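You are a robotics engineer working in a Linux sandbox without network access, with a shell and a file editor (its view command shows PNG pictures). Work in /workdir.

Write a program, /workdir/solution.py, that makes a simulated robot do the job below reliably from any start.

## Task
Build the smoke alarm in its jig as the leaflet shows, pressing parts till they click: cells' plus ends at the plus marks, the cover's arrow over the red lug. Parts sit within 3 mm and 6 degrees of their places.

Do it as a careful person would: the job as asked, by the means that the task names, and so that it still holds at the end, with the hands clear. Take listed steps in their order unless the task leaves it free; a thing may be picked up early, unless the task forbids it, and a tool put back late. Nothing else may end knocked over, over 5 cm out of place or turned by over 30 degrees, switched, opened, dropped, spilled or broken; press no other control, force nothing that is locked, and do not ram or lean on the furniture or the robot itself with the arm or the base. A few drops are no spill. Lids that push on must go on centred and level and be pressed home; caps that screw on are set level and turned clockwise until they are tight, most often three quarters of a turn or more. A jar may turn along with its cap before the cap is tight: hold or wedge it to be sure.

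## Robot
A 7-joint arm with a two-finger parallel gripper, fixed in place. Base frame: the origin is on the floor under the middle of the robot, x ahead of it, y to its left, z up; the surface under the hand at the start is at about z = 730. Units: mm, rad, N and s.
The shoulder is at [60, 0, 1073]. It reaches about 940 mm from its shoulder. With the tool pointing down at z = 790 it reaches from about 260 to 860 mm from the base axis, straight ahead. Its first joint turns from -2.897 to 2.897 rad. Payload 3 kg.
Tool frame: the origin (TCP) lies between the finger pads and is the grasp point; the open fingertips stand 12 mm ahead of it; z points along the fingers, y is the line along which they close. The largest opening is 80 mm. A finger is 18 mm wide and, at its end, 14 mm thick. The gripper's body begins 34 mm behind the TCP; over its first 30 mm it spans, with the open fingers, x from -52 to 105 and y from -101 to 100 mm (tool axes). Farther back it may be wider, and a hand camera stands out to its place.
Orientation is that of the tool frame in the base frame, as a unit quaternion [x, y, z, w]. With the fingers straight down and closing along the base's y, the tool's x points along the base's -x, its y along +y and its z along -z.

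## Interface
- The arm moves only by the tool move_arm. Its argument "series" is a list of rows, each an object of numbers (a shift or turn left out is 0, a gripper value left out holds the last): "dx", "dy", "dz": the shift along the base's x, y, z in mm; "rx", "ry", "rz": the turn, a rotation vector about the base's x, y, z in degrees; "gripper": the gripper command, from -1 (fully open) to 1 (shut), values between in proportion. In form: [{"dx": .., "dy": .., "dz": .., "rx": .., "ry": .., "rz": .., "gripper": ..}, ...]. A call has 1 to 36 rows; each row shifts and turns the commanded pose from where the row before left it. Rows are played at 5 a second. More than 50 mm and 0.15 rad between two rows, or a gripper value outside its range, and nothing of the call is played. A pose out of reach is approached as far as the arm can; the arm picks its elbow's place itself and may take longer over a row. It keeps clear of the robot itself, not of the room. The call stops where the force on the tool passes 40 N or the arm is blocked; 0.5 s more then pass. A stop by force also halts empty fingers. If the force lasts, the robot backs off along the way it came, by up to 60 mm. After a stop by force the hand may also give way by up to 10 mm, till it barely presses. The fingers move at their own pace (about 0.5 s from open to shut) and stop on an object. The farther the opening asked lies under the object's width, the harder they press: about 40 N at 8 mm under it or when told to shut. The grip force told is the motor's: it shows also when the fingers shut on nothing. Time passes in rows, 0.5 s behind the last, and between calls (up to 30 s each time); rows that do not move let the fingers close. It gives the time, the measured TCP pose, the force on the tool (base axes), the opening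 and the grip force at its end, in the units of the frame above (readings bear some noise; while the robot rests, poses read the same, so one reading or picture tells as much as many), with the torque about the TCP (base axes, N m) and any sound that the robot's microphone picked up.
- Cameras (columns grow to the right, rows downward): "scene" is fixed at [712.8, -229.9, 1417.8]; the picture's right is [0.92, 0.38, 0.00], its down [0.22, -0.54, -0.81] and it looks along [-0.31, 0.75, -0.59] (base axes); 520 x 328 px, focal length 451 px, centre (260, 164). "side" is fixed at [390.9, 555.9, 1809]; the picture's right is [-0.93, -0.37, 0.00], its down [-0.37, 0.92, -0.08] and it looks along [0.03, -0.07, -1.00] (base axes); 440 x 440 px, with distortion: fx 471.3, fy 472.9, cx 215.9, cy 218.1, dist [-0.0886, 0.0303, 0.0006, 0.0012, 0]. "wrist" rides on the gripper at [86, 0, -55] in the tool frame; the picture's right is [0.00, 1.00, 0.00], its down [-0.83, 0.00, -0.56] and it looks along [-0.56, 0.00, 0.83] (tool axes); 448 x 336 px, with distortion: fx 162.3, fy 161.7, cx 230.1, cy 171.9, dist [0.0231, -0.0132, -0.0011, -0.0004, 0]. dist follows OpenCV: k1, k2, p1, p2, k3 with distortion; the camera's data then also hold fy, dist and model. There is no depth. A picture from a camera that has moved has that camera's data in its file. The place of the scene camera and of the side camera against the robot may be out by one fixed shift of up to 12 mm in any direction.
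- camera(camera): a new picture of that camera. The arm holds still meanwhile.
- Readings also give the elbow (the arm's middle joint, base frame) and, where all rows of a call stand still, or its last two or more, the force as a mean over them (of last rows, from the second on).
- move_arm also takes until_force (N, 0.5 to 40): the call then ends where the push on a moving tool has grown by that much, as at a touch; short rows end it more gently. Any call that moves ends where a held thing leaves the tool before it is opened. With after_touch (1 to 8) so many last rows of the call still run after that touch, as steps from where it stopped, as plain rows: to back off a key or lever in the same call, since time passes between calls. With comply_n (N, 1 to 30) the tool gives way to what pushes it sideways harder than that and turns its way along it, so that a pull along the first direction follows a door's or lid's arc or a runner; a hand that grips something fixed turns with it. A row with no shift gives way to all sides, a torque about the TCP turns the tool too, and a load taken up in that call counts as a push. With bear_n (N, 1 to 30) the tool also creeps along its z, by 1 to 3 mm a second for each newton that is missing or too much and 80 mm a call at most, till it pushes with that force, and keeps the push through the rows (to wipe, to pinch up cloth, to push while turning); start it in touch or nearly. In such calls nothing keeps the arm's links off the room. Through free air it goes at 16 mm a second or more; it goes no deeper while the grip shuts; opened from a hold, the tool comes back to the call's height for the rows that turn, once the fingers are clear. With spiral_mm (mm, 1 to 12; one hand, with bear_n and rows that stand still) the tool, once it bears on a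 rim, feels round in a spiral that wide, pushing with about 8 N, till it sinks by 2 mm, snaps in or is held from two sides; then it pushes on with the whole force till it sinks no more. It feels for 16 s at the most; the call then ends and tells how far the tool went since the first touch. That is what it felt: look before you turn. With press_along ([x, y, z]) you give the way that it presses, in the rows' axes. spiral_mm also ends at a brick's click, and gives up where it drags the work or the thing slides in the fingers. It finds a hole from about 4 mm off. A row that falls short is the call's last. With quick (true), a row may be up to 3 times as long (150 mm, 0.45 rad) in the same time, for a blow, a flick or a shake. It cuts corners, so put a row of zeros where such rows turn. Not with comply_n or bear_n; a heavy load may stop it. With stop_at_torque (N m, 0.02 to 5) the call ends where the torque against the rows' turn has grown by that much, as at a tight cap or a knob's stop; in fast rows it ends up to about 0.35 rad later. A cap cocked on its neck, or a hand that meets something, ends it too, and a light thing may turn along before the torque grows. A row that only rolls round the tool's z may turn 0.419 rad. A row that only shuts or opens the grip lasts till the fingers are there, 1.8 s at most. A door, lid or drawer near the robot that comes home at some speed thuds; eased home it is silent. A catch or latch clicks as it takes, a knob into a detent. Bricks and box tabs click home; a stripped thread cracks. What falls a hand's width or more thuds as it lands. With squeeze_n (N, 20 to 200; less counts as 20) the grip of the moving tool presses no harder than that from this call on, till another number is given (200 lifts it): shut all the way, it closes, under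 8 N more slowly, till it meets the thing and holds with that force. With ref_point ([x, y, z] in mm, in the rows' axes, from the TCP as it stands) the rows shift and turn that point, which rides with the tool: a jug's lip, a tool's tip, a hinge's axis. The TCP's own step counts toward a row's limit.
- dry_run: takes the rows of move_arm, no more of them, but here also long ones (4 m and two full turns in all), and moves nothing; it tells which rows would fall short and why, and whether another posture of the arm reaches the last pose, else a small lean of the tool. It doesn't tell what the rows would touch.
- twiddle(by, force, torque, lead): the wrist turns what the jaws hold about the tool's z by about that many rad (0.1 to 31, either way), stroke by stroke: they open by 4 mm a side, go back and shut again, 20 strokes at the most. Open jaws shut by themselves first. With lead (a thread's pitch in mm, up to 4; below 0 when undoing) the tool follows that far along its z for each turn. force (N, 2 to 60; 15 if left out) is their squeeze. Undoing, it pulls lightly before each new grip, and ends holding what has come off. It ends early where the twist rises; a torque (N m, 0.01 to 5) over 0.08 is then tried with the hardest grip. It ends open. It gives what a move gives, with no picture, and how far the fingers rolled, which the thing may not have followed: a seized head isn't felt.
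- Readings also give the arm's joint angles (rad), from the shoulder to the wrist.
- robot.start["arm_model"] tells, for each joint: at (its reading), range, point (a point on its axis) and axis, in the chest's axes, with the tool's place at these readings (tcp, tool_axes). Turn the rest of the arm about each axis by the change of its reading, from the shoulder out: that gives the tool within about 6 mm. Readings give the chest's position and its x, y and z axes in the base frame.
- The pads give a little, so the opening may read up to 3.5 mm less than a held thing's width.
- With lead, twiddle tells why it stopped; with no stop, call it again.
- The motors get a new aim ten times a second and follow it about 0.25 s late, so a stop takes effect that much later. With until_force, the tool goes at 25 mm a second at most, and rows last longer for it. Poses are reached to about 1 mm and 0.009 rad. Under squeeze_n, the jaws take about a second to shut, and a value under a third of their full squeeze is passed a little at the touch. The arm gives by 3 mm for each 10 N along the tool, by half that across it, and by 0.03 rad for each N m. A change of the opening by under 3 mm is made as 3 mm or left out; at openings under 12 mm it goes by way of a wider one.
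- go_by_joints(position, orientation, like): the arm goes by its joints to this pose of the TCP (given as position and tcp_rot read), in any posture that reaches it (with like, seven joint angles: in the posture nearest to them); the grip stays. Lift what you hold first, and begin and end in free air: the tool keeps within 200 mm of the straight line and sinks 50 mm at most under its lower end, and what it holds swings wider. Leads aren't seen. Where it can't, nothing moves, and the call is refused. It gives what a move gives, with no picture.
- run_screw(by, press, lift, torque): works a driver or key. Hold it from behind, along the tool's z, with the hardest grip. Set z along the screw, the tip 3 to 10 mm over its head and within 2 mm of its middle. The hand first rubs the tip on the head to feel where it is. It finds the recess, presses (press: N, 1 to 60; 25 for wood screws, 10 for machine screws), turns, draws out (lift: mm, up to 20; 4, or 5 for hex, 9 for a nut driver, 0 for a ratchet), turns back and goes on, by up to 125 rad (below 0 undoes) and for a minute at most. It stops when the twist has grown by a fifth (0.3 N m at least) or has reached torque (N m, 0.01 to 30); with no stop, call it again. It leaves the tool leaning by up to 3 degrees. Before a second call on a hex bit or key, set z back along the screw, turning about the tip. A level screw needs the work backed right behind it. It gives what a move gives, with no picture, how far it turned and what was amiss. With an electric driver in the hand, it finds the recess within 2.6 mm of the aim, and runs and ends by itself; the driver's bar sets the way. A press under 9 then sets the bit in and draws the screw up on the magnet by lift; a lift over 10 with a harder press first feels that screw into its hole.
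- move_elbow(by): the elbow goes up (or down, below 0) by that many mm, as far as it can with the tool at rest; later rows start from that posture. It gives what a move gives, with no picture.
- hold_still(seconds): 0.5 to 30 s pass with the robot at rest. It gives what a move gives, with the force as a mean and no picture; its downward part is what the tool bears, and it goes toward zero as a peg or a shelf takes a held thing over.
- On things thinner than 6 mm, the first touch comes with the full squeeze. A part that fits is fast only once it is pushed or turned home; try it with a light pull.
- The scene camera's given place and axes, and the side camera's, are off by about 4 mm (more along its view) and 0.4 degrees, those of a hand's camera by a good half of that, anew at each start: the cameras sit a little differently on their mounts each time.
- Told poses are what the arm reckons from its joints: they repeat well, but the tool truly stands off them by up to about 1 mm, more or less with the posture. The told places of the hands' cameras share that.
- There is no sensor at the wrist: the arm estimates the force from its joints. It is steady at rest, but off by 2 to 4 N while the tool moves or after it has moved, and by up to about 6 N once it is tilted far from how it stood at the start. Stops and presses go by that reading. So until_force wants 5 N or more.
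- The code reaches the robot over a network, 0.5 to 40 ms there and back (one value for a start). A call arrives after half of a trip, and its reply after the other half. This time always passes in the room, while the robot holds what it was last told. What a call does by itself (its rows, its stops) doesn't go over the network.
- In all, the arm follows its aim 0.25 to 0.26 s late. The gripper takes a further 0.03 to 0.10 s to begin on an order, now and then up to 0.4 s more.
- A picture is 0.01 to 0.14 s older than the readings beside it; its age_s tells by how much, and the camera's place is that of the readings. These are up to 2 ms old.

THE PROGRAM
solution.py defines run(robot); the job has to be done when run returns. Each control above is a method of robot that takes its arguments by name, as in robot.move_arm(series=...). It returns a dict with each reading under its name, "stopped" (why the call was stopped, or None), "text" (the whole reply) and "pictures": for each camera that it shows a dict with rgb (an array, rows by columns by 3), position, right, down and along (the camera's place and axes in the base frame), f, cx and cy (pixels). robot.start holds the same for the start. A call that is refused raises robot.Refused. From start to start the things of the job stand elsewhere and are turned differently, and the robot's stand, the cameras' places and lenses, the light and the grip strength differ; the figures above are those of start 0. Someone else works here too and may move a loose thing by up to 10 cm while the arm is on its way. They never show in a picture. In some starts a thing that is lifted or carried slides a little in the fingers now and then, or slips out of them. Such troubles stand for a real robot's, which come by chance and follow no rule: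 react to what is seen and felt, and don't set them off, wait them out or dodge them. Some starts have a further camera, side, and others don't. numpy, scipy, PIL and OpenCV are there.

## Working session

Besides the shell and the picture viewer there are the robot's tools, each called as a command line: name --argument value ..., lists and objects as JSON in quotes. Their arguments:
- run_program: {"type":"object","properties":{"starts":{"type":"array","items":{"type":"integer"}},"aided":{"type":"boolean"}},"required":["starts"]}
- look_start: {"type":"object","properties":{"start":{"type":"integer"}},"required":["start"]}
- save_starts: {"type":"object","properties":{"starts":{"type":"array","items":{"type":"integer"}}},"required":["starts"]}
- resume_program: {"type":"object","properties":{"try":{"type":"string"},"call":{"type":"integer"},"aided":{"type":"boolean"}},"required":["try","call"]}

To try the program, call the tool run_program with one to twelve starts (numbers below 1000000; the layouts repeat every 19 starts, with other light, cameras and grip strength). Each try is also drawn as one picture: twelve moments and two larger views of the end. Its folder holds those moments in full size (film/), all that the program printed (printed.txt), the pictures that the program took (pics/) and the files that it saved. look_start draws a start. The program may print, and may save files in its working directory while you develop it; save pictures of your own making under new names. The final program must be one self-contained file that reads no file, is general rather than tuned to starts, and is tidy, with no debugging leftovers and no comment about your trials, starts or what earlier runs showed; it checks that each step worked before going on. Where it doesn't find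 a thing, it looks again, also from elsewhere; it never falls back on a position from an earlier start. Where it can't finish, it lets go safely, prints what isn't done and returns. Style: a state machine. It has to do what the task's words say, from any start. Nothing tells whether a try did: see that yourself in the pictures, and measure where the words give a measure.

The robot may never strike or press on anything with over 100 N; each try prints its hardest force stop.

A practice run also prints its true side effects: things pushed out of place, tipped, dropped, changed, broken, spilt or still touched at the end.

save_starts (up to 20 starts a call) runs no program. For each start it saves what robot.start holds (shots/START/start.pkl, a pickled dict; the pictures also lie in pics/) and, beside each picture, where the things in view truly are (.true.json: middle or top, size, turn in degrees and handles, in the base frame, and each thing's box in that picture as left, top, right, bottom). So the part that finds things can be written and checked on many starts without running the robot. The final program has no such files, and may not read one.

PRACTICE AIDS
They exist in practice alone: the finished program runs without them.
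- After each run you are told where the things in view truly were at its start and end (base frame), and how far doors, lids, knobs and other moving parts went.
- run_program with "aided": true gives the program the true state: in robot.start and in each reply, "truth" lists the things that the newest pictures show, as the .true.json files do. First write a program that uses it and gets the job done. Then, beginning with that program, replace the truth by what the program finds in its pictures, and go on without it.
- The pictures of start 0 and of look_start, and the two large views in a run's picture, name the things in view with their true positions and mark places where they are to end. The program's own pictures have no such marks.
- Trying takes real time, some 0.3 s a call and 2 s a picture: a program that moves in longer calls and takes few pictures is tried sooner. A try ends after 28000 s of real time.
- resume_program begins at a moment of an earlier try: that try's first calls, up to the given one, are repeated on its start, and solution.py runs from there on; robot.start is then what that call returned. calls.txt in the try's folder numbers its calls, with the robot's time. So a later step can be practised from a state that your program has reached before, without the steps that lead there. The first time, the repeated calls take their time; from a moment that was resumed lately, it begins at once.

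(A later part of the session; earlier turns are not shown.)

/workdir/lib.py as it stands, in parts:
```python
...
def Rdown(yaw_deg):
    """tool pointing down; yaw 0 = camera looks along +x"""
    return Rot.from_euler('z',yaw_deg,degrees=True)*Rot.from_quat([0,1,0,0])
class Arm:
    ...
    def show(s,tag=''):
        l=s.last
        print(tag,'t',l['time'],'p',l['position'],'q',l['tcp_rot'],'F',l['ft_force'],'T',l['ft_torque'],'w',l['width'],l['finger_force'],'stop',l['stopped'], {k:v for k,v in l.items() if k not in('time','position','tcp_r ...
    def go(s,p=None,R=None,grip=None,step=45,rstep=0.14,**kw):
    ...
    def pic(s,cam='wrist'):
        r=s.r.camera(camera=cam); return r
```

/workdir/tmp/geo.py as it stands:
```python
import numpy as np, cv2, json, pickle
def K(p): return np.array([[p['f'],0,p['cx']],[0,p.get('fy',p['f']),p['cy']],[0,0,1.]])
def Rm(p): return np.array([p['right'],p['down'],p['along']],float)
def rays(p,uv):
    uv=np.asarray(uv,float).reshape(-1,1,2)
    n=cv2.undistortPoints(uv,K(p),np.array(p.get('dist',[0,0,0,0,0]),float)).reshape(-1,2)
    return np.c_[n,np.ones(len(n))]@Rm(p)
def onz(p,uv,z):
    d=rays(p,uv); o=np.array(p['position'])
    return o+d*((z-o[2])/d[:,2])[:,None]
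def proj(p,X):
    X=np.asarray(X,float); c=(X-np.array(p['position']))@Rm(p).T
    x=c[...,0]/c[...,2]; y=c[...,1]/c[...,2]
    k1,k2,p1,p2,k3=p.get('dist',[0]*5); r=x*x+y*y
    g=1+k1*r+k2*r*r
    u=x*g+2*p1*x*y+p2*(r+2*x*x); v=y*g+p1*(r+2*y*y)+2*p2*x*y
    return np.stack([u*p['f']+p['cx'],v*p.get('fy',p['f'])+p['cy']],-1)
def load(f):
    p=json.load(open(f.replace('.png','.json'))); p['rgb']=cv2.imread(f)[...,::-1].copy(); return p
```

run_program --starts '[6]' --aided true

```text
start 6: the program ran to its end; ended at 24 s after 33 calls; force stops 0; side effects: none; picture: runs/003_start6/film.png
truly, at the start (base frame, mm): alarm shell middle [590.0, 278.0, 738.0], turned -85.0 degrees; green circuit board middle [446.0, 120.0, 739.0], turned 12.0 degrees; insect screen middle [646.0, 130.0, 743.0], turned -18.0 degrees; black sensor chamber middle [399.0, 199.0, 735.0], turned 179.0 degrees; orange emitter middle [434.0, 20.0, 734.0], turned 110.0 degrees; purple receiver middle [356.0, -153.0, 734.0], turned -97.0 degrees; brass horn middle [343.0, 122.0, 738.0], turned -16.0 degrees; blue radio module middle [655.0, -54.0, 736.0], turned 13.0 degrees; red light pipe middle [463.0, -90.0, 736.0], turned -108.0 degrees; grey chamber lid middle [373.0, -21.0, 736.0], turned 65.0 degrees; purple cell middle [371.0, 336.0, 737.0], turned 80.0 degrees; purple cell middle [445.0, 250.0, 740.0], turned -89.0 degrees; alarm cover middle [539.0, -232.0, 752.0], turned 33.0 degrees; teal test button middle [504.0, -105.0, 736.0], turned -160.0 degrees; yellow dust cap middle [376.0, -330.0, 744.0], turned -172.0 degrees; leaflet middle [789.0, 10.0, 863.0], turned -90.0 degrees
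truly, at the end (base frame, mm): alarm shell middle [590.0, 278.0, 738.0], turned -85.0 degrees; green circuit board middle [446.0, 120.0, 739.0], turned 12.0 degrees; insect screen middle [646.0, 130.0, 743.0], turned -18.0 degrees; black sensor chamber middle [399.0, 199.0, 735.0], turned 179.0 degrees; orange emitter middle [434.0, 20.0, 734.0], turned 110.0 degrees; purple receiver middle [356.0, -153.0, 734.0], turned -97.0 degrees; brass horn middle [343.0, 122.0, 738.0], turned -16.0 degrees; blue radio module middle [655.0, -54.0, 736.0], turned 13.0 degrees; red light pipe middle [463.0, -90.0, 736.0], turned -108.0 degrees; grey chamber lid middle [373.0, -21.0, 736.0], turned 65.0 degrees; purple cell middle [371.0, 336.0, 737.0], turned 80.0 degrees; purple cell middle [445.0, 250.0, 740.0], turned -89.0 degrees; alarm cover middle [539.0, -232.0, 752.0], turned 33.0 degrees; teal test button middle [504.0, -105.0, 736.0], turned -160.0 degrees; yellow dust cap middle [376.0, -330.0, 744.0], turned -172.0 degrees; leaflet middle [789.0, 10.0, 863.0], turned -90.0 degrees
 0.423] F [0.8, -2.4, 0.4] T [0.09, 0.14, 0.34] w 80.0 0.1 stop None {'joint angles': [-0.656, 0.625, 0.363, 1.958, -0.55, -0.253, 0.145], "joints allow a turn about the tool's z of": [4.189, -4.887]}
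 t 12.9 p [773.3, -76.0, 951.7] q [-0.001, 0.907, -0.004, 0.421] F [2.5, -2.7, 0.3] T [0.07, 0.21, 0.35] w 80.0 0.1 stop None {'joint angles': [-0.26, 0.545, 0.094, 2.042, -0.323, -0.316, 0.15], "joints allow a turn about the tool's z of": [3.84, -4.887]}
 t 13.9 p [772.2, 11.5, 950.7] q [0.001, 0.906, 0.001, 0.424] F [1.5, -1.5, -0.8] T [0.05, 0.1, 0.22] w 80.0 0.0 stop None {'joint angles': [0.096, 0.531, -0.103, 2.079, -0.086, -0.342, 0.127], "joints allow a turn about the tool's z of": [3.491, -5.061]}
 t 15.0 p [773.3, 94.9, 950.9] q [-0.001, 0.906, 0.002, 0.423] F [0.5, -1.3, 0.2] T [0.08, 0.2, 0.32] w 80.0 0.1 stop None {'joint angles': [0.429, 0.565, -0.286, 2.046, 0.14, -0.309, 0.105], "joints allow a turn about the tool's z of": [3.316, -5.411]}
 t 16.9 p [772.9, 177.1, 950.6] q [0.0, 0.907, -0.001, 0.42] F [1.5, -1.1, -0.6] T [0.01, 0.23, 0.3] w 80.0 0.0 stop None {'joint angles': [0.754, 0.649, -0.49, 1.967, 0.325, -0.225, 0.131], "joints allow a turn about the tool's z of": [4.363, -6.283]}
 t 18.6 p [739.8, 177.8, 890.2] q [0.002, 0.906, 0.0, 0.423] F [-0.4, 0.0, -0.3] T [-0.12, 0.14, 0.15] w 80.0 0.0 stop None {'joint angles': [0.754, 0.721, -0.461, 2.061, 0.253, -0.387, 0.25], "joints allow a turn about the tool's z of": [2.793, -5.411]}
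 t 20.3 p [739.3, 95.5, 889.5] q [-0.002, 0.906, 0.0, 0.423] F [1.6, -0.3, 1.2] T [-0.18, 0.29, 0.09] w 80.0 0.1 stop None {'joint angles': [0.487, 0.656, -0.347, 2.135, 0.045, -0.471, 0.25], "joints allow a turn about the tool's z of": [2.618, -4.887]}
 t 21.3 p [739.9, 9.2, 889.6] q [0.0, 0.906, -0.001, 0.423] F [0.5, -1.5, -2.4] T [0.02, 0.01, 0.25] w 80.0 0.0 stop None {'joint angles': [0.215, 0.632, -0.257, 2.152, -0.183, -0.513, 0.279], "joints allow a turn about the tool's z of": [2.793, -4.538]}
 t 22.4 p [739.7, -74.0, 889.2] q [0.001, 0.906, -0.001, 0.423] F [1.7, -1.6, -1.1] T [-0.02, 0.2, 0.29] w 80.0 0.2 stop None {'joint angles': [-0.054, 0.639, -0.168, 2.112, -0.422, -0.52, 0.328], "joints allow a turn about the tool's z of": [3.142, -4.363]}
 t 23.5 p [739.0, -157.8, 890.0] q [0.0, 0.907, 0.002, 0.422] F [0.1, -0.1, -0.4] T [-0.13, 0.06, 0.27] w 80.0 0.0 stop None {'joint angles': [-0.365, 0.675, -0.03, 2.002, -0.719, -0.478, 0.421], "joints allow a turn about the tool's z of": [3.84, -4.363]}
```

```bash
cd /workdir; ls runs/003_start6 runs/003_start6/pics; head -c 6000 runs/003_start6/printed.txt | cut -c1-900; cat runs/003_start6/calls.txt | head -5; python3 -c "
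import sys; sys.path.insert(0,'tmp')
from geo import *
import glob
fs=sorted(glob.glob('runs/003_start6/pics/*wrist.png'))
print(fs)
"
```

```text
runs/003_start6:
calls.txt
film
film.png
pics
printed.txt
solution.py

runs/003_start6/pics:
000_scene.json
000_scene.png
000_side.json
000_side.png
000_wrist.json
000_wrist.png
003_wrist.json
003_wrist.png
005_wrist.json
005_wrist.png
008_wrist.json
008_wrist.png
010_wrist.json
010_wrist.png
012_wrist.json
012_wrist.png
014_wrist.json
014_wrist.png
017_wrist.json
017_wrist.png
019_wrist.json
019_wrist.png
021_wrist.json
021_wrist.png
023_wrist.json
023_wrist.png
025_wrist.json
025_wrist.png
028_wrist.json
028_wrist.png
030_wrist.json
030_wrist.png
032_wrist.json
032_wrist.png
034_wrist.json
034_wrist.png
036_wrist.json
036_wrist.png
['Refused', 'start']
[{'name': 'alarm shell', 'centre': [590.0, 278.0, 738.0], 'size': [140.0, 150.0, 16.0], 'yaw': -85.0, 'tilt': 0, 'foot_top_z': [730.0, 746.0]}, {'name': 'green circuit board', 'centre': [446.0, 120.0, 739.0], 'size': [116.0, 58.0, 19.0], 'yaw': 12.0, 'tilt': 0, 'foot_top_z': [730.0, 749.0]}, {'name': 'insect screen', 'centre': [646.0, 130.0, 743.0], 'size': [44.0, 44.0, 27.0], 'yaw': -18.0, 'tilt': 0, 'foot_top_z': [730.0, 757.0]}, {'name': 'black sensor chamber', 'centre': [399.0, 199.0, 735.0], 'size': [40.0, 40.0, 10.0], 'yaw': 179.0, 'tilt': 0, 'foot_top_z': [730.0, 740.0]}, {'name': 'orange emitter', 'centre': [434.0, 20.0, 734.0], 'size': [8.0, 12.0, 19.0], 'yaw': 110.0, 'tilt': 90, 'foot_top_z': [730.0, 738.0]}, {'name': 'purple receiver', 'centre': [356.0, -153.0, 734.0], 'size': [8.0, 12.0, 19.0], 'yaw': -97.0, 'tilt': 90, 'foot_top_z': [730.0, 738.0]}, {'name': 'brass horn', 'c
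 t 1.1 p [449.6, -0.1, 999.8] q [0.0, 1.0, -0.002, -0.001] F [0.9, -2.2, -0.1] T [0.18, 0.17, 0.24] w 80.0 0.1 stop None {'joint angles': [-0.143, -0.387, 0.147, 2.67, 0.07, 0.857, -0.052], "joints allow a turn about the tool's z of": [2.793, -4.363]}
time: 1.1
position: [449.6, -0.1, 999.8]
tcp_rot: [0.0, 1.0, -0.002, -0.001]
ft_force: [0.9, -2.2, -0.1]
ft_torque: [0.18, 0.17, 0.24]
width: 80.0
finger_force: 0.1
joint angles: [-0.143, -0.387, 0.147, 2.67, 0.07, 0.857, -0.052]
elbow: [18.0, 18.3, 1395.9]
joints allow a turn about the tool's z of: [2.793, -4.363]
chest position: [0.1, -0.1, 1073.1]
chest axes: [[1.0, 0.0, 0.0], [0.0, 1.0, 0.0], [0.0, 0.0, 1.0]]
dict_keys([])
 t 2.7 p [667.9, 10.1, 984.6] q [-0.003, 0.954, 0.003, 0.3] F [0.5, -1.7, 0.3] T [0.1, 0.19, 0.26] w 80.0 0.1 stop None {'joint angles': [-0.12, 0.157, 0.108, 2.375, -0.182, 0.0, 0.159], "joints allow a turn about the tool's z of": [2.967, -4.538]}
taken
 t 5.0 p [809.1, 176.8, 1016.3] q [0.003, 0.906, -0.002, 0.423] F [2.9, -0.2, -1.3] T [-0.07, 0.25, 0.18] w 80.0 0.1 stop None {'joint angles': [0.649, 0.576, -0.515, 1.827, -0.353, -0.051, 0.696], "joints allow a turn about the tool's z of": [2.618, -5.061]}
 t 5.9 p [808.7, 95.5, 1017.7] q [-0.002, 0.906, 0.0, 0.423] F [1.2, -0.7, 0.1] T [0.02, 0.17, 0.19] w 80.0 0.1 stop None {'joint angles': [0.382, 0.508, -0.342, 1.897, -0.391, -0.117, 0.562], "joints allow a turn about the tool's z of": [2.967, -4.887]}
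 t 6.8 p [808.9, 9.7, 1017.6] q [-0.002, 0.906, 0.0, 0.422] F [1.3, 0.0, -2.4] T [0.0, -0.08, 0.14] w 80.0 0.1 stop None {'joint angles': [0.007, 0.478, -0.066, 1.918, -0.447, -0.143, 0.428], "joints allow a turn about the tool's z of": [3.142, -4.712]}
 t 8.6 p [808.1, -73.7, 1017.0] q [0.004, 0.906, 0.001, 0.424] F [1.1, -4.0, 0.1] T [0.27, 0.24, 0.4] w 80.0 0.1 stop None {'joint angles': [-0.393, 0.511, 0.241, 1.899, -0.504, -0.131, 0.302], "joints allow a turn about the tool's z of": [3.316, -4.712]}
 t 10.3 p [809.0, -156.7, 1017.2] q [0.0, 0.906, 0.001, 0.423] F [0.0, -1.9, 0.3] T [0.0, 0.09, 0.25] w 80.0 0.1 stop None {'joint angles': [-0.756, 0.611, 0.539, 1.829, -0.548, -0.058, 0.129], "joints allow a turn about the tool's z of": [3.316, -4.363]}
 t 12.0 p [772.9, -159.7, 951.2] q [0.0, 0.906, 0.002, 0.423] F [0.8, -2.4, 0.4] T [0.09, 0.14, 0.34] w 80.0 0.1 stop None {'joint angles': [-0.656, 0.625, 0.363, 1.958, -0.55, -0.253, 0.145], "joints allow a turn about the tool's z of": [4.189, -4.887]}
 t 12.9 p [773.3, -76.0, 951.7] q [-0.001, 0.907, -0.004, 0.421] F [2.5, -2.7, 0.3] T [0.07, 0.21, 0.35] w 80.0 0.1 stop None {'joint angles': [-0.26, 0.545, 0.094, 2.042, -0.323, -0.316, 0.15], "joints allow a turn about the tool's z of": [3.84, -4.887]}
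 t 13.9 p [772.2, 11.5, 950.7] q [0.001, 0.906, 0.001, 0.424] F [1.5, -1.5, -0.8] T [0.05, 0.1, 0.22] w 80.0 0.0 stop None {'joint angles': [0.096, 0.531, -0.103, 2.079, -0.086, -0.342, 0.127], "joints allow a turn about the tool's z of": [3.491, -5.061]}
 t 15.0 p [773.3, 94.9, 950.9] q [-0.001, 0.906, 0.002, 0.423] F [0.5, -1.3, 0.2] T [0.08, 0.2, 0.32] w 80.0 0.1 stop None {'joint angles': [0.429, 0.565, -0.286, 2.046, 0.14, -0.309, 0.105], "joints allow a turn about the tool's z of": [3.316, -5.411]}
 t 16.9 p [772.9, 177.1, 950.6] q [0.0, 0.907, -0.001, 0.42] F [1.5, -1.1, -0.6] T [0.01, 0.23, 0.3] w 80.0 0.0 stop None {'joint angles': [0.754, 0.649, -0.49, 1.967, 0.325, -0.225, 0.131], "joints allow a turn about the tool's z of": [4.363, -6.283]}
 t 18.6 p [739.8, 177.8, 890.2] q [0.002, 0.906, 0.0, 0.423] F [-0.4, 0.0, -0.3] T [-0.12, 0.14, 0.15] w 80.0 0.0 stop None {'joint angles': [0.754, 0.721, -0.461, 2.061, 0.25
1 1.1 s move_arm
2 2.7 s move_arm
3 2.7 s camera
4 5.0 s move_arm
5 5.0 s camera
['runs/003_start6/pics/000_wrist.png', 'runs/003_start6/pics/003_wrist.png', 'runs/003_start6/pics/005_wrist.png', 'runs/003_start6/pics/008_wrist.png', 'runs/003_start6/pics/010_wrist.png', 'runs/003_start6/pics/012_wrist.png', 'runs/003_start6/pics/014_wrist.png', 'runs/003_start6/pics/017_wrist.png', 'runs/003_start6/pics/019_wrist.png', 'runs/003_start6/pics/021_wrist.png', 'runs/003_start6/pics/023_wrist.png', 'runs/003_start6/pics/025_wrist.png', 'runs/003_start6/pics/028_wrist.png', 'runs/003_start6/pics/030_wrist.png', 'runs/003_start6/pics/032_wrist.png', 'runs/003_start6/pics/034_wrist.png', 'runs/003_start6/pics/036_wrist.png']
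```

```bash
cd /workdir; python3 -c "
import sys; sys.path.insert(0,'tmp')
from geo import *
import glob
fs=sorted(glob.glob('runs/003_start6/pics/*wrist.png'))[1:]
b=np.array([692.,10,730]); up=np.array([143,0,265.]); up/=np.linalg.norm(up); n=np.array([-up[2],0,up[0]]); right=np.array([0,-1.,0])
s=4.5
U,V=np.meshgrid(np.arange(-215,215,1/s),np.arange(305,-5,-1/s))
X=b+U[...,None]*right+V[...,None]*up
best=np.full(U.shape,1e9); out=np.zeros(U.shape+(3,),np.uint8)
for f in fs:
    p=load(f); uv=proj(p,X).astype(np.float32)
    c=(X-np.array(p['position']))
    d=np.linalg.norm(c,axis=-1)
    ok=(uv[...,0]>0)&(uv[...,0]<447)&(uv[...,1]>0)&(uv[...,1]<215)&(c@np.array(p['along'])>0.5*d)
    im=cv2.remap(p['rgb'],uv[...,0],uv[...,1],cv2.INTER_LANCZOS4)
    m=ok&(d<best); out[m]=im[m]; best[m]=d[m]
cv2.imwrite('tmp/leaf.png',np.clip(out[...,::-1]*1.3,0,255).astype(np.uint8))
cv2.imwrite('tmp/a.png',cv2.resize(cv2.imread(fs[0])[::-1,::-1],None,fx=3,fy=3,interpolation=cv2.INTER_CUBIC))
"
```

```text
(no output)
```

View /workdir/tmp/leaf.png

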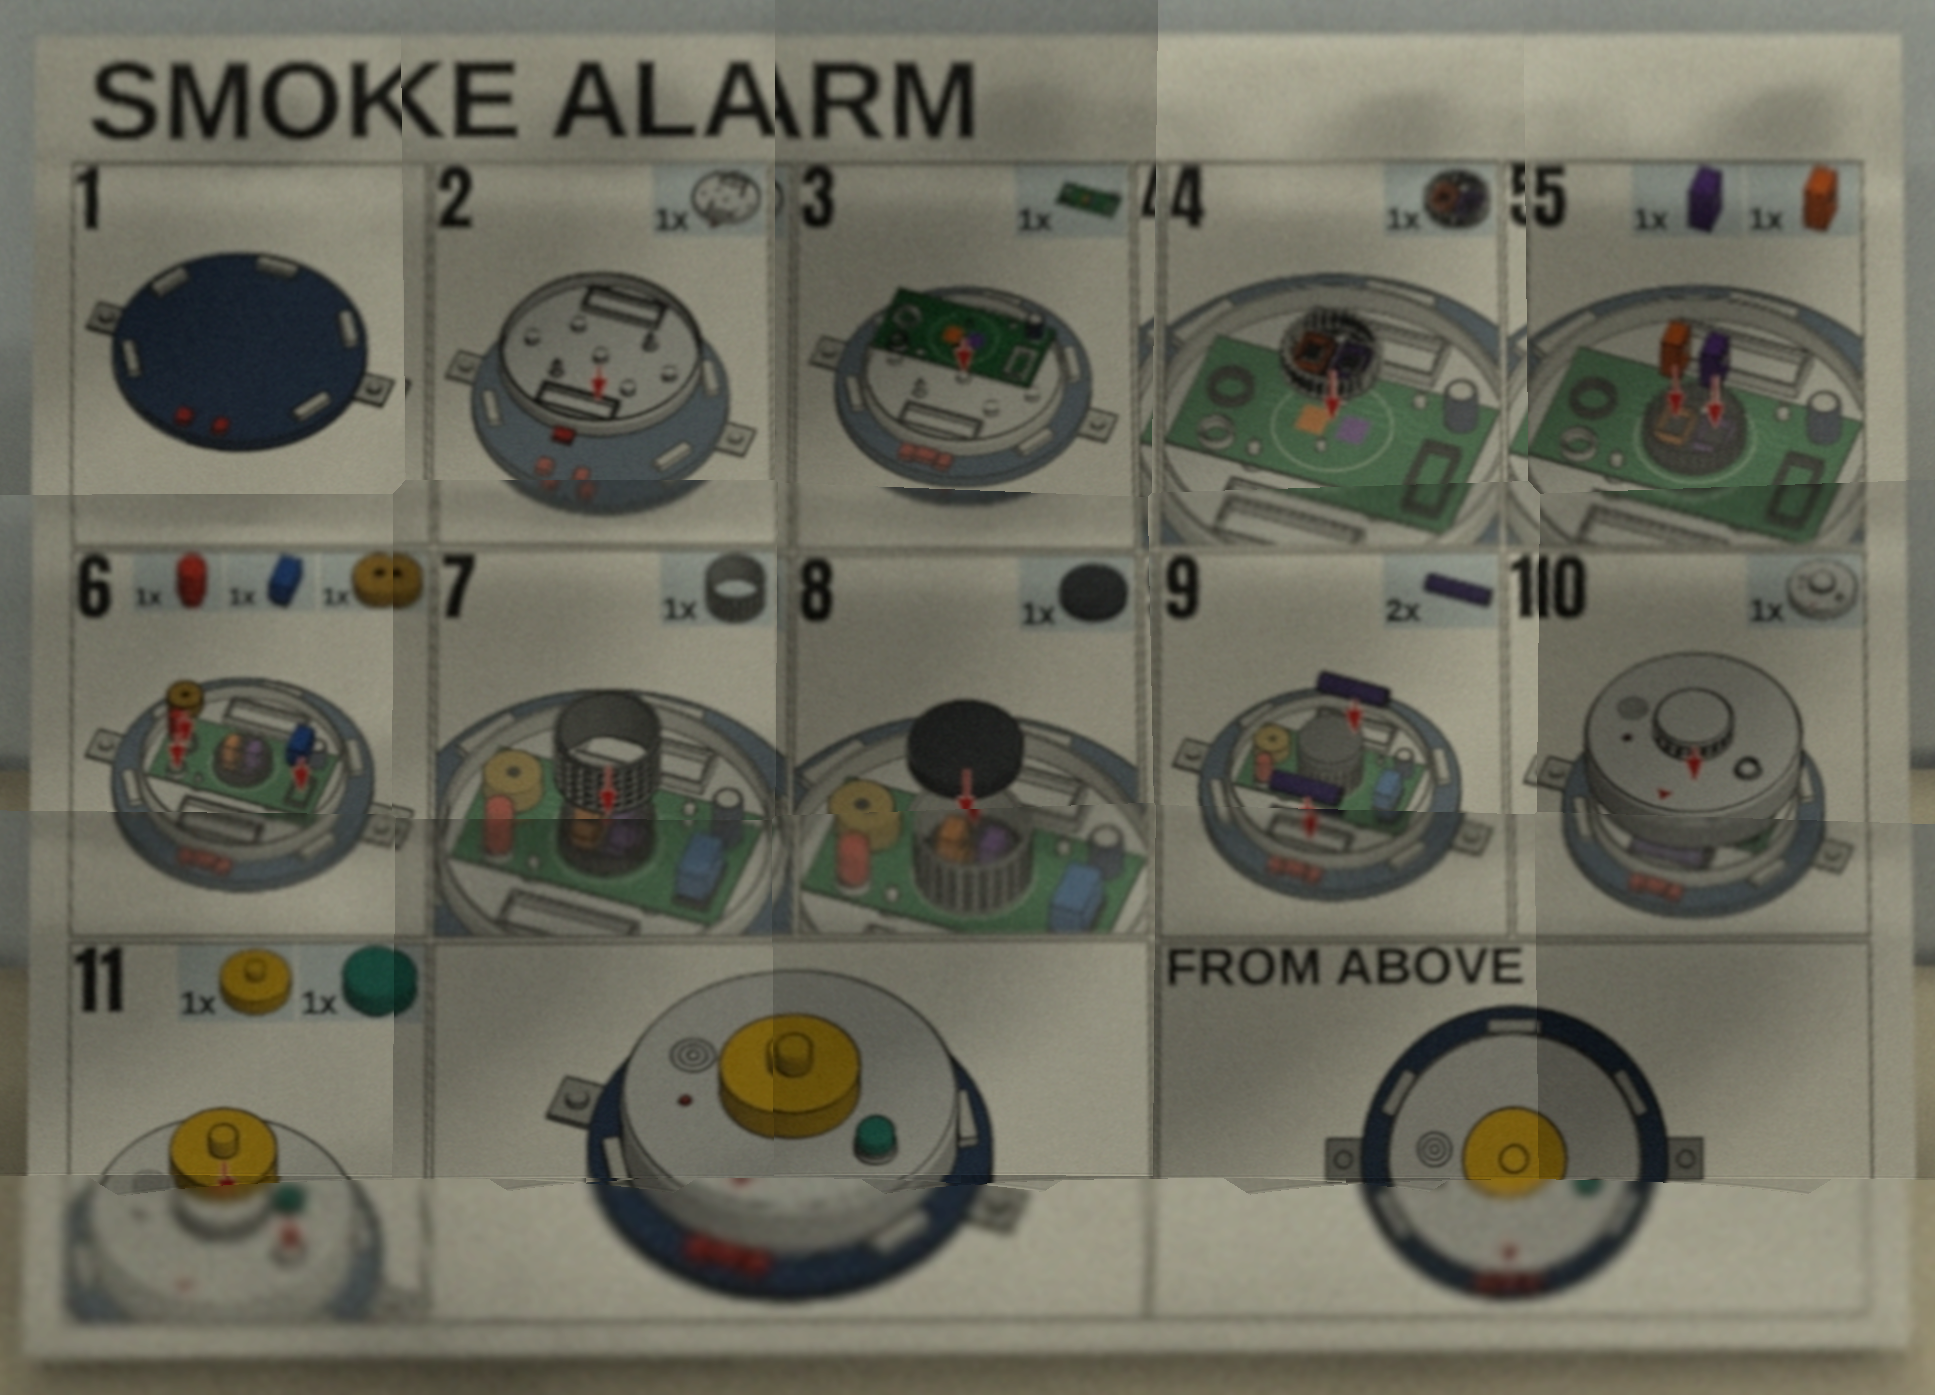

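```bash
cd /workdir; cat > solution.py <<'E'
import sys; sys.path.insert(0,'/workdir')
from lib import *
def run(robot):
    a=Arm(robot)
    T=[t for t in robot.start['truth'] if t['name']!='leaflet']
    T.append(dict(name='jig',centre=[560,20,736],size=[180,180,10],foot_top_z=[730,745]))
    T.append(dict(name='strips',centre=[420,260,736],size=[180,180,10],foot_top_z=[730,745]))
    out=[]
    for t in T:
        c=np.array(t['centre']); big=max(t['size'])>100
        az=math.degrees(math.atan2(c[1],c[0]))
        for k,(dy,off) in enumerate(((0,0),(0,70),(90,60),(-90,60))):
            yaw=az+dy
            R=Rdown(yaw)
            z=(835 if t['name'] in('jig','strips') else 800) if big else 775
            if t['name']=='alarm cover': z=830
            if abs(c[1]+232)<200 and not big: z=790
            cam=np.array([c[0],c[1],z+55])-off*np.array([math.cos(math.radians(yaw)),math.sin(math.radians(yaw)),0])-(25 if big else 0)*np.array([math.cos(math.radians(yaw)),math.sin(math.radians(yaw)),0])
            p=cam-R.apply([86,0,-55])
            if p[0]>690 : continue
            a.go([*a.p[:2],840]); a.go([*p[:2],840],R); a.go(p,R)
            r=a.pic(); out.append((t['name'],k,r['pictures']['wrist'],t,a.last['position'],a.last['tcp_rot']))
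            if a.last['stopped']: a.show(t['name'])
    pickle.dump(out,open('close.pkl','wb'))
E
```

```text
(no output)
```

run_program --starts '[6]' --aided true

```text
start 6: the program ran to its end; ended at 265 s after 264 calls; force stops 2, the hardest at 40 N; side effects: none; picture: runs/004_start6/film.png
truly, at the start (base frame, mm): alarm shell middle [590.0, 278.0, 738.0], turned -85.0 degrees; green circuit board middle [446.0, 120.0, 739.0], turned 12.0 degrees; insect screen middle [646.0, 130.0, 743.0], turned -18.0 degrees; black sensor chamber middle [399.0, 199.0, 735.0], turned 179.0 degrees; orange emitter middle [434.0, 20.0, 734.0], turned 110.0 degrees; purple receiver middle [356.0, -153.0, 734.0], turned -97.0 degrees; brass horn middle [343.0, 122.0, 738.0], turned -16.0 degrees; blue radio module middle [655.0, -54.0, 736.0], turned 13.0 degrees; red light pipe middle [463.0, -90.0, 736.0], turned -108.0 degrees; grey chamber lid middle [373.0, -21.0, 736.0], turned 65.0 degrees; purple cell middle [371.0, 336.0, 737.0], turned 80.0 degrees; purple cell middle [445.0, 250.0, 740.0], turned -89.0 degrees; alarm cover middle [539.0, -232.0, 752.0], turned 33.0 degrees; teal test button middle [504.0, -105.0, 736.0], turned -160.0 degrees; yellow dust cap middle [376.0, -330.0, 744.0], turned -172.0 degrees; leaflet middle [789.0, 10.0, 863.0], turned -90.0 degrees
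truly, at the end (base frame, mm): alarm shell middle [590.0, 278.0, 738.0], turned -85.0 degrees; green circuit board middle [446.0, 120.0, 739.0], turned 12.0 degrees; insect screen middle [646.0, 130.0, 743.0], turned -18.0 degrees; black sensor chamber middle [399.0, 199.0, 735.0], turned 179.0 degrees; orange emitter middle [341.0, 30.0, 734.0], turned 109.0 degrees; purple receiver middle [356.0, -153.0, 734.0], turned -97.0 degrees; brass horn middle [343.0, 122.0, 738.0], turned -16.0 degrees; blue radio module middle [655.0, -54.0, 736.0], turned 13.0 degrees; red light pipe middle [463.0, -90.0, 736.0], turned -108.0 degrees; grey chamber lid middle [373.0, -21.0, 736.0], turned 65.0 degrees; purple cell middle [371.0, 336.0, 737.0], turned 80.0 degrees; purple cell middle [445.0, 250.0, 740.0], turned -89.0 degrees; alarm cover middle [539.0, -232.0, 752.0], turned 33.0 degrees; teal test button middle [504.0, -105.0, 736.0], turned -160.0 degrees; yellow dust cap middle [376.0, -330.0, 744.0], turned -172.0 degrees; leaflet middle [798.0, 11.0, 863.0], turned -91.0 degrees
insect screen t 56.1 p [651.0, 104.6, 777.7] q [0.631, 0.776, 0.001, 0.0] F [-0.7, 0.0, 0.4] T [-0.12, 0.09, 0.09] w 80.0 0.0 stop stopped in row 2: the force on the tool passed its limit at 40 N (the readings are from after the stop); the commanded pose is now the measured one {'joint angles': [-0.536, 0.822, 0.714, 1.946, -0.838, 0.696, 2.068], "joints allow a turn about the tool's z of": [1.222, -5.76], 'stops so far': '1, the hardest at 40 N', 'stopped in row 2': 'the force on the tool passed its limit at 40 N (the readings are from after the stop); the commanded pose is now the measured one'}
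blue radio module t 149.0 p [657.7, -28.4, 792.4] q [-0.679, 0.734, 0.002, -0.001] F [0.2, -1.7, -0.4] T [0.11, 0.11, 0.13] w 80.0 0.1 stop stopped in row 2: the force on the tool passed its limit at 40 N (the readings are from after the stop); the commanded pose is now the measured one {'joint angles': [-2.429, -0.813, 2.367, 1.957, 0.855, 0.742, -2.077], "joints allow a turn about the tool's z of": [4.189, -1.745], 'stops so far': '2, the hardest at 40 N', 'stopped in row 2': 'the force on the tool passed its limit at 40 N (the readings are from after the stop); the commanded pose is now the measured one'}
```

```bash
cd /workdir; ls runs/004_start6; cat > tmp/close.py <<'E'
import sys; sys.path.insert(0,'/workdir/tmp')
from geo import *
import glob,os
f=glob.glob('/workdir/runs/004_start6/**/close.pkl',recursive=True)[0]
D=pickle.load(open(f,'rb'))
def virt(p,c,half,n=480):
    """pinhole view aimed at c, upright"""
    o=np.array(p['position']); a=np.array(c,float)-o; d=np.linalg.norm(a); a/=d
    r=-np.array(p['right']); r=r-a*(r@a); r/=np.linalg.norm(r); dn=np.cross(a,r)
    g=np.linspace(-half,half,n); U,V=np.meshgrid(g,g)
    uv=proj(p,np.array(c)+U[...,None]*r+V[...,None]*dn).astype(np.float32)
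    return np.clip(cv2.remap(p['rgb'],uv[...,0],uv[...,1],cv2.INTER_LANCZOS4)[...,::-1]*1.4,0,255).astype(np.uint8)
def sheet(names,out,n=480):
    rows=[]
    for nm in names:
        L=[d for d in D if d[0]==nm]
        for i in range(0,len(L),4):
            r=[virt(d[2],d[3]['centre'],max(d[3]['size'])*0.62+4,n) for d in L[i:i+4]]
            r+=[np.zeros_like(r[0])]*(4-len(r)); rows.append(np.hstack(r))
    cv2.imwrite(out,np.vstack(rows))
if __name__=='__main__':
    print([(d[0],d[1]) for d in D])
    sheet(['alarm shell','green circuit board','jig','alarm cover'],'/workdir/tmp/a.png')
    sheet(['insect screen','black sensor chamber','purple receiver','brass horn','blue radio module'],'/workdir/tmp/b.png',400)
    sheet(['red light pipe','grey chamber lid','purple cell','teal test button','yellow dust cap'],'/workdir/tmp/c.png',340)
E
python3 tmp/close.py
```

```text
calls.txt
close.pkl
film
film.png
pics
printed.txt
solution.py
[('alarm shell', 0), ('alarm shell', 1), ('alarm shell', 2), ('alarm shell', 3), ('green circuit board', 0), ('green circuit board', 1), ('green circuit board', 2), ('green circuit board', 3), ('insect screen', 1), ('insect screen', 2), ('insect screen', 3), ('black sensor chamber', 0), ('black sensor chamber', 1), ('black sensor chamber', 2), ('black sensor chamber', 3), ('orange emitter', 0), ('orange emitter', 1), ('orange emitter', 2), ('orange emitter', 3), ('purple receiver', 0), ('purple receiver', 1), ('purple receiver', 2), ('purple receiver', 3), ('brass horn', 0), ('brass horn', 1), ('brass horn', 2), ('brass horn', 3), ('blue radio module', 1), ('blue radio module', 2), ('blue radio module', 3), ('red light pipe', 0), ('red light pipe', 1), ('red light pipe', 2), ('red light pipe', 3), ('grey chamber lid', 0), ('grey chamber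 lid', 1), ('grey chamber lid', 2), ('grey chamber lid', 3), ('purple cell', 0), ('purple cell', 1), ('purple cell', 2), ('purple cell', 3), ('purple cell', 0), ('purple cell', 1), ('purple cell', 2), ('purple cell', 3), ('alarm cover', 0), ('alarm cover', 1), ('alarm cover', 2), ('alarm cover', 3), ('teal test button', 0), ('teal test button', 1), ('teal test button', 2), ('teal test button', 3), ('yellow dust cap', 0), ('yellow dust cap', 1), ('yellow dust cap', 2), ('yellow dust cap', 3), ('jig', 0), ('jig', 1), ('jig', 2), ('jig', 3), ('strips', 0), ('strips', 1), ('strips', 2), ('strips', 3)]
```

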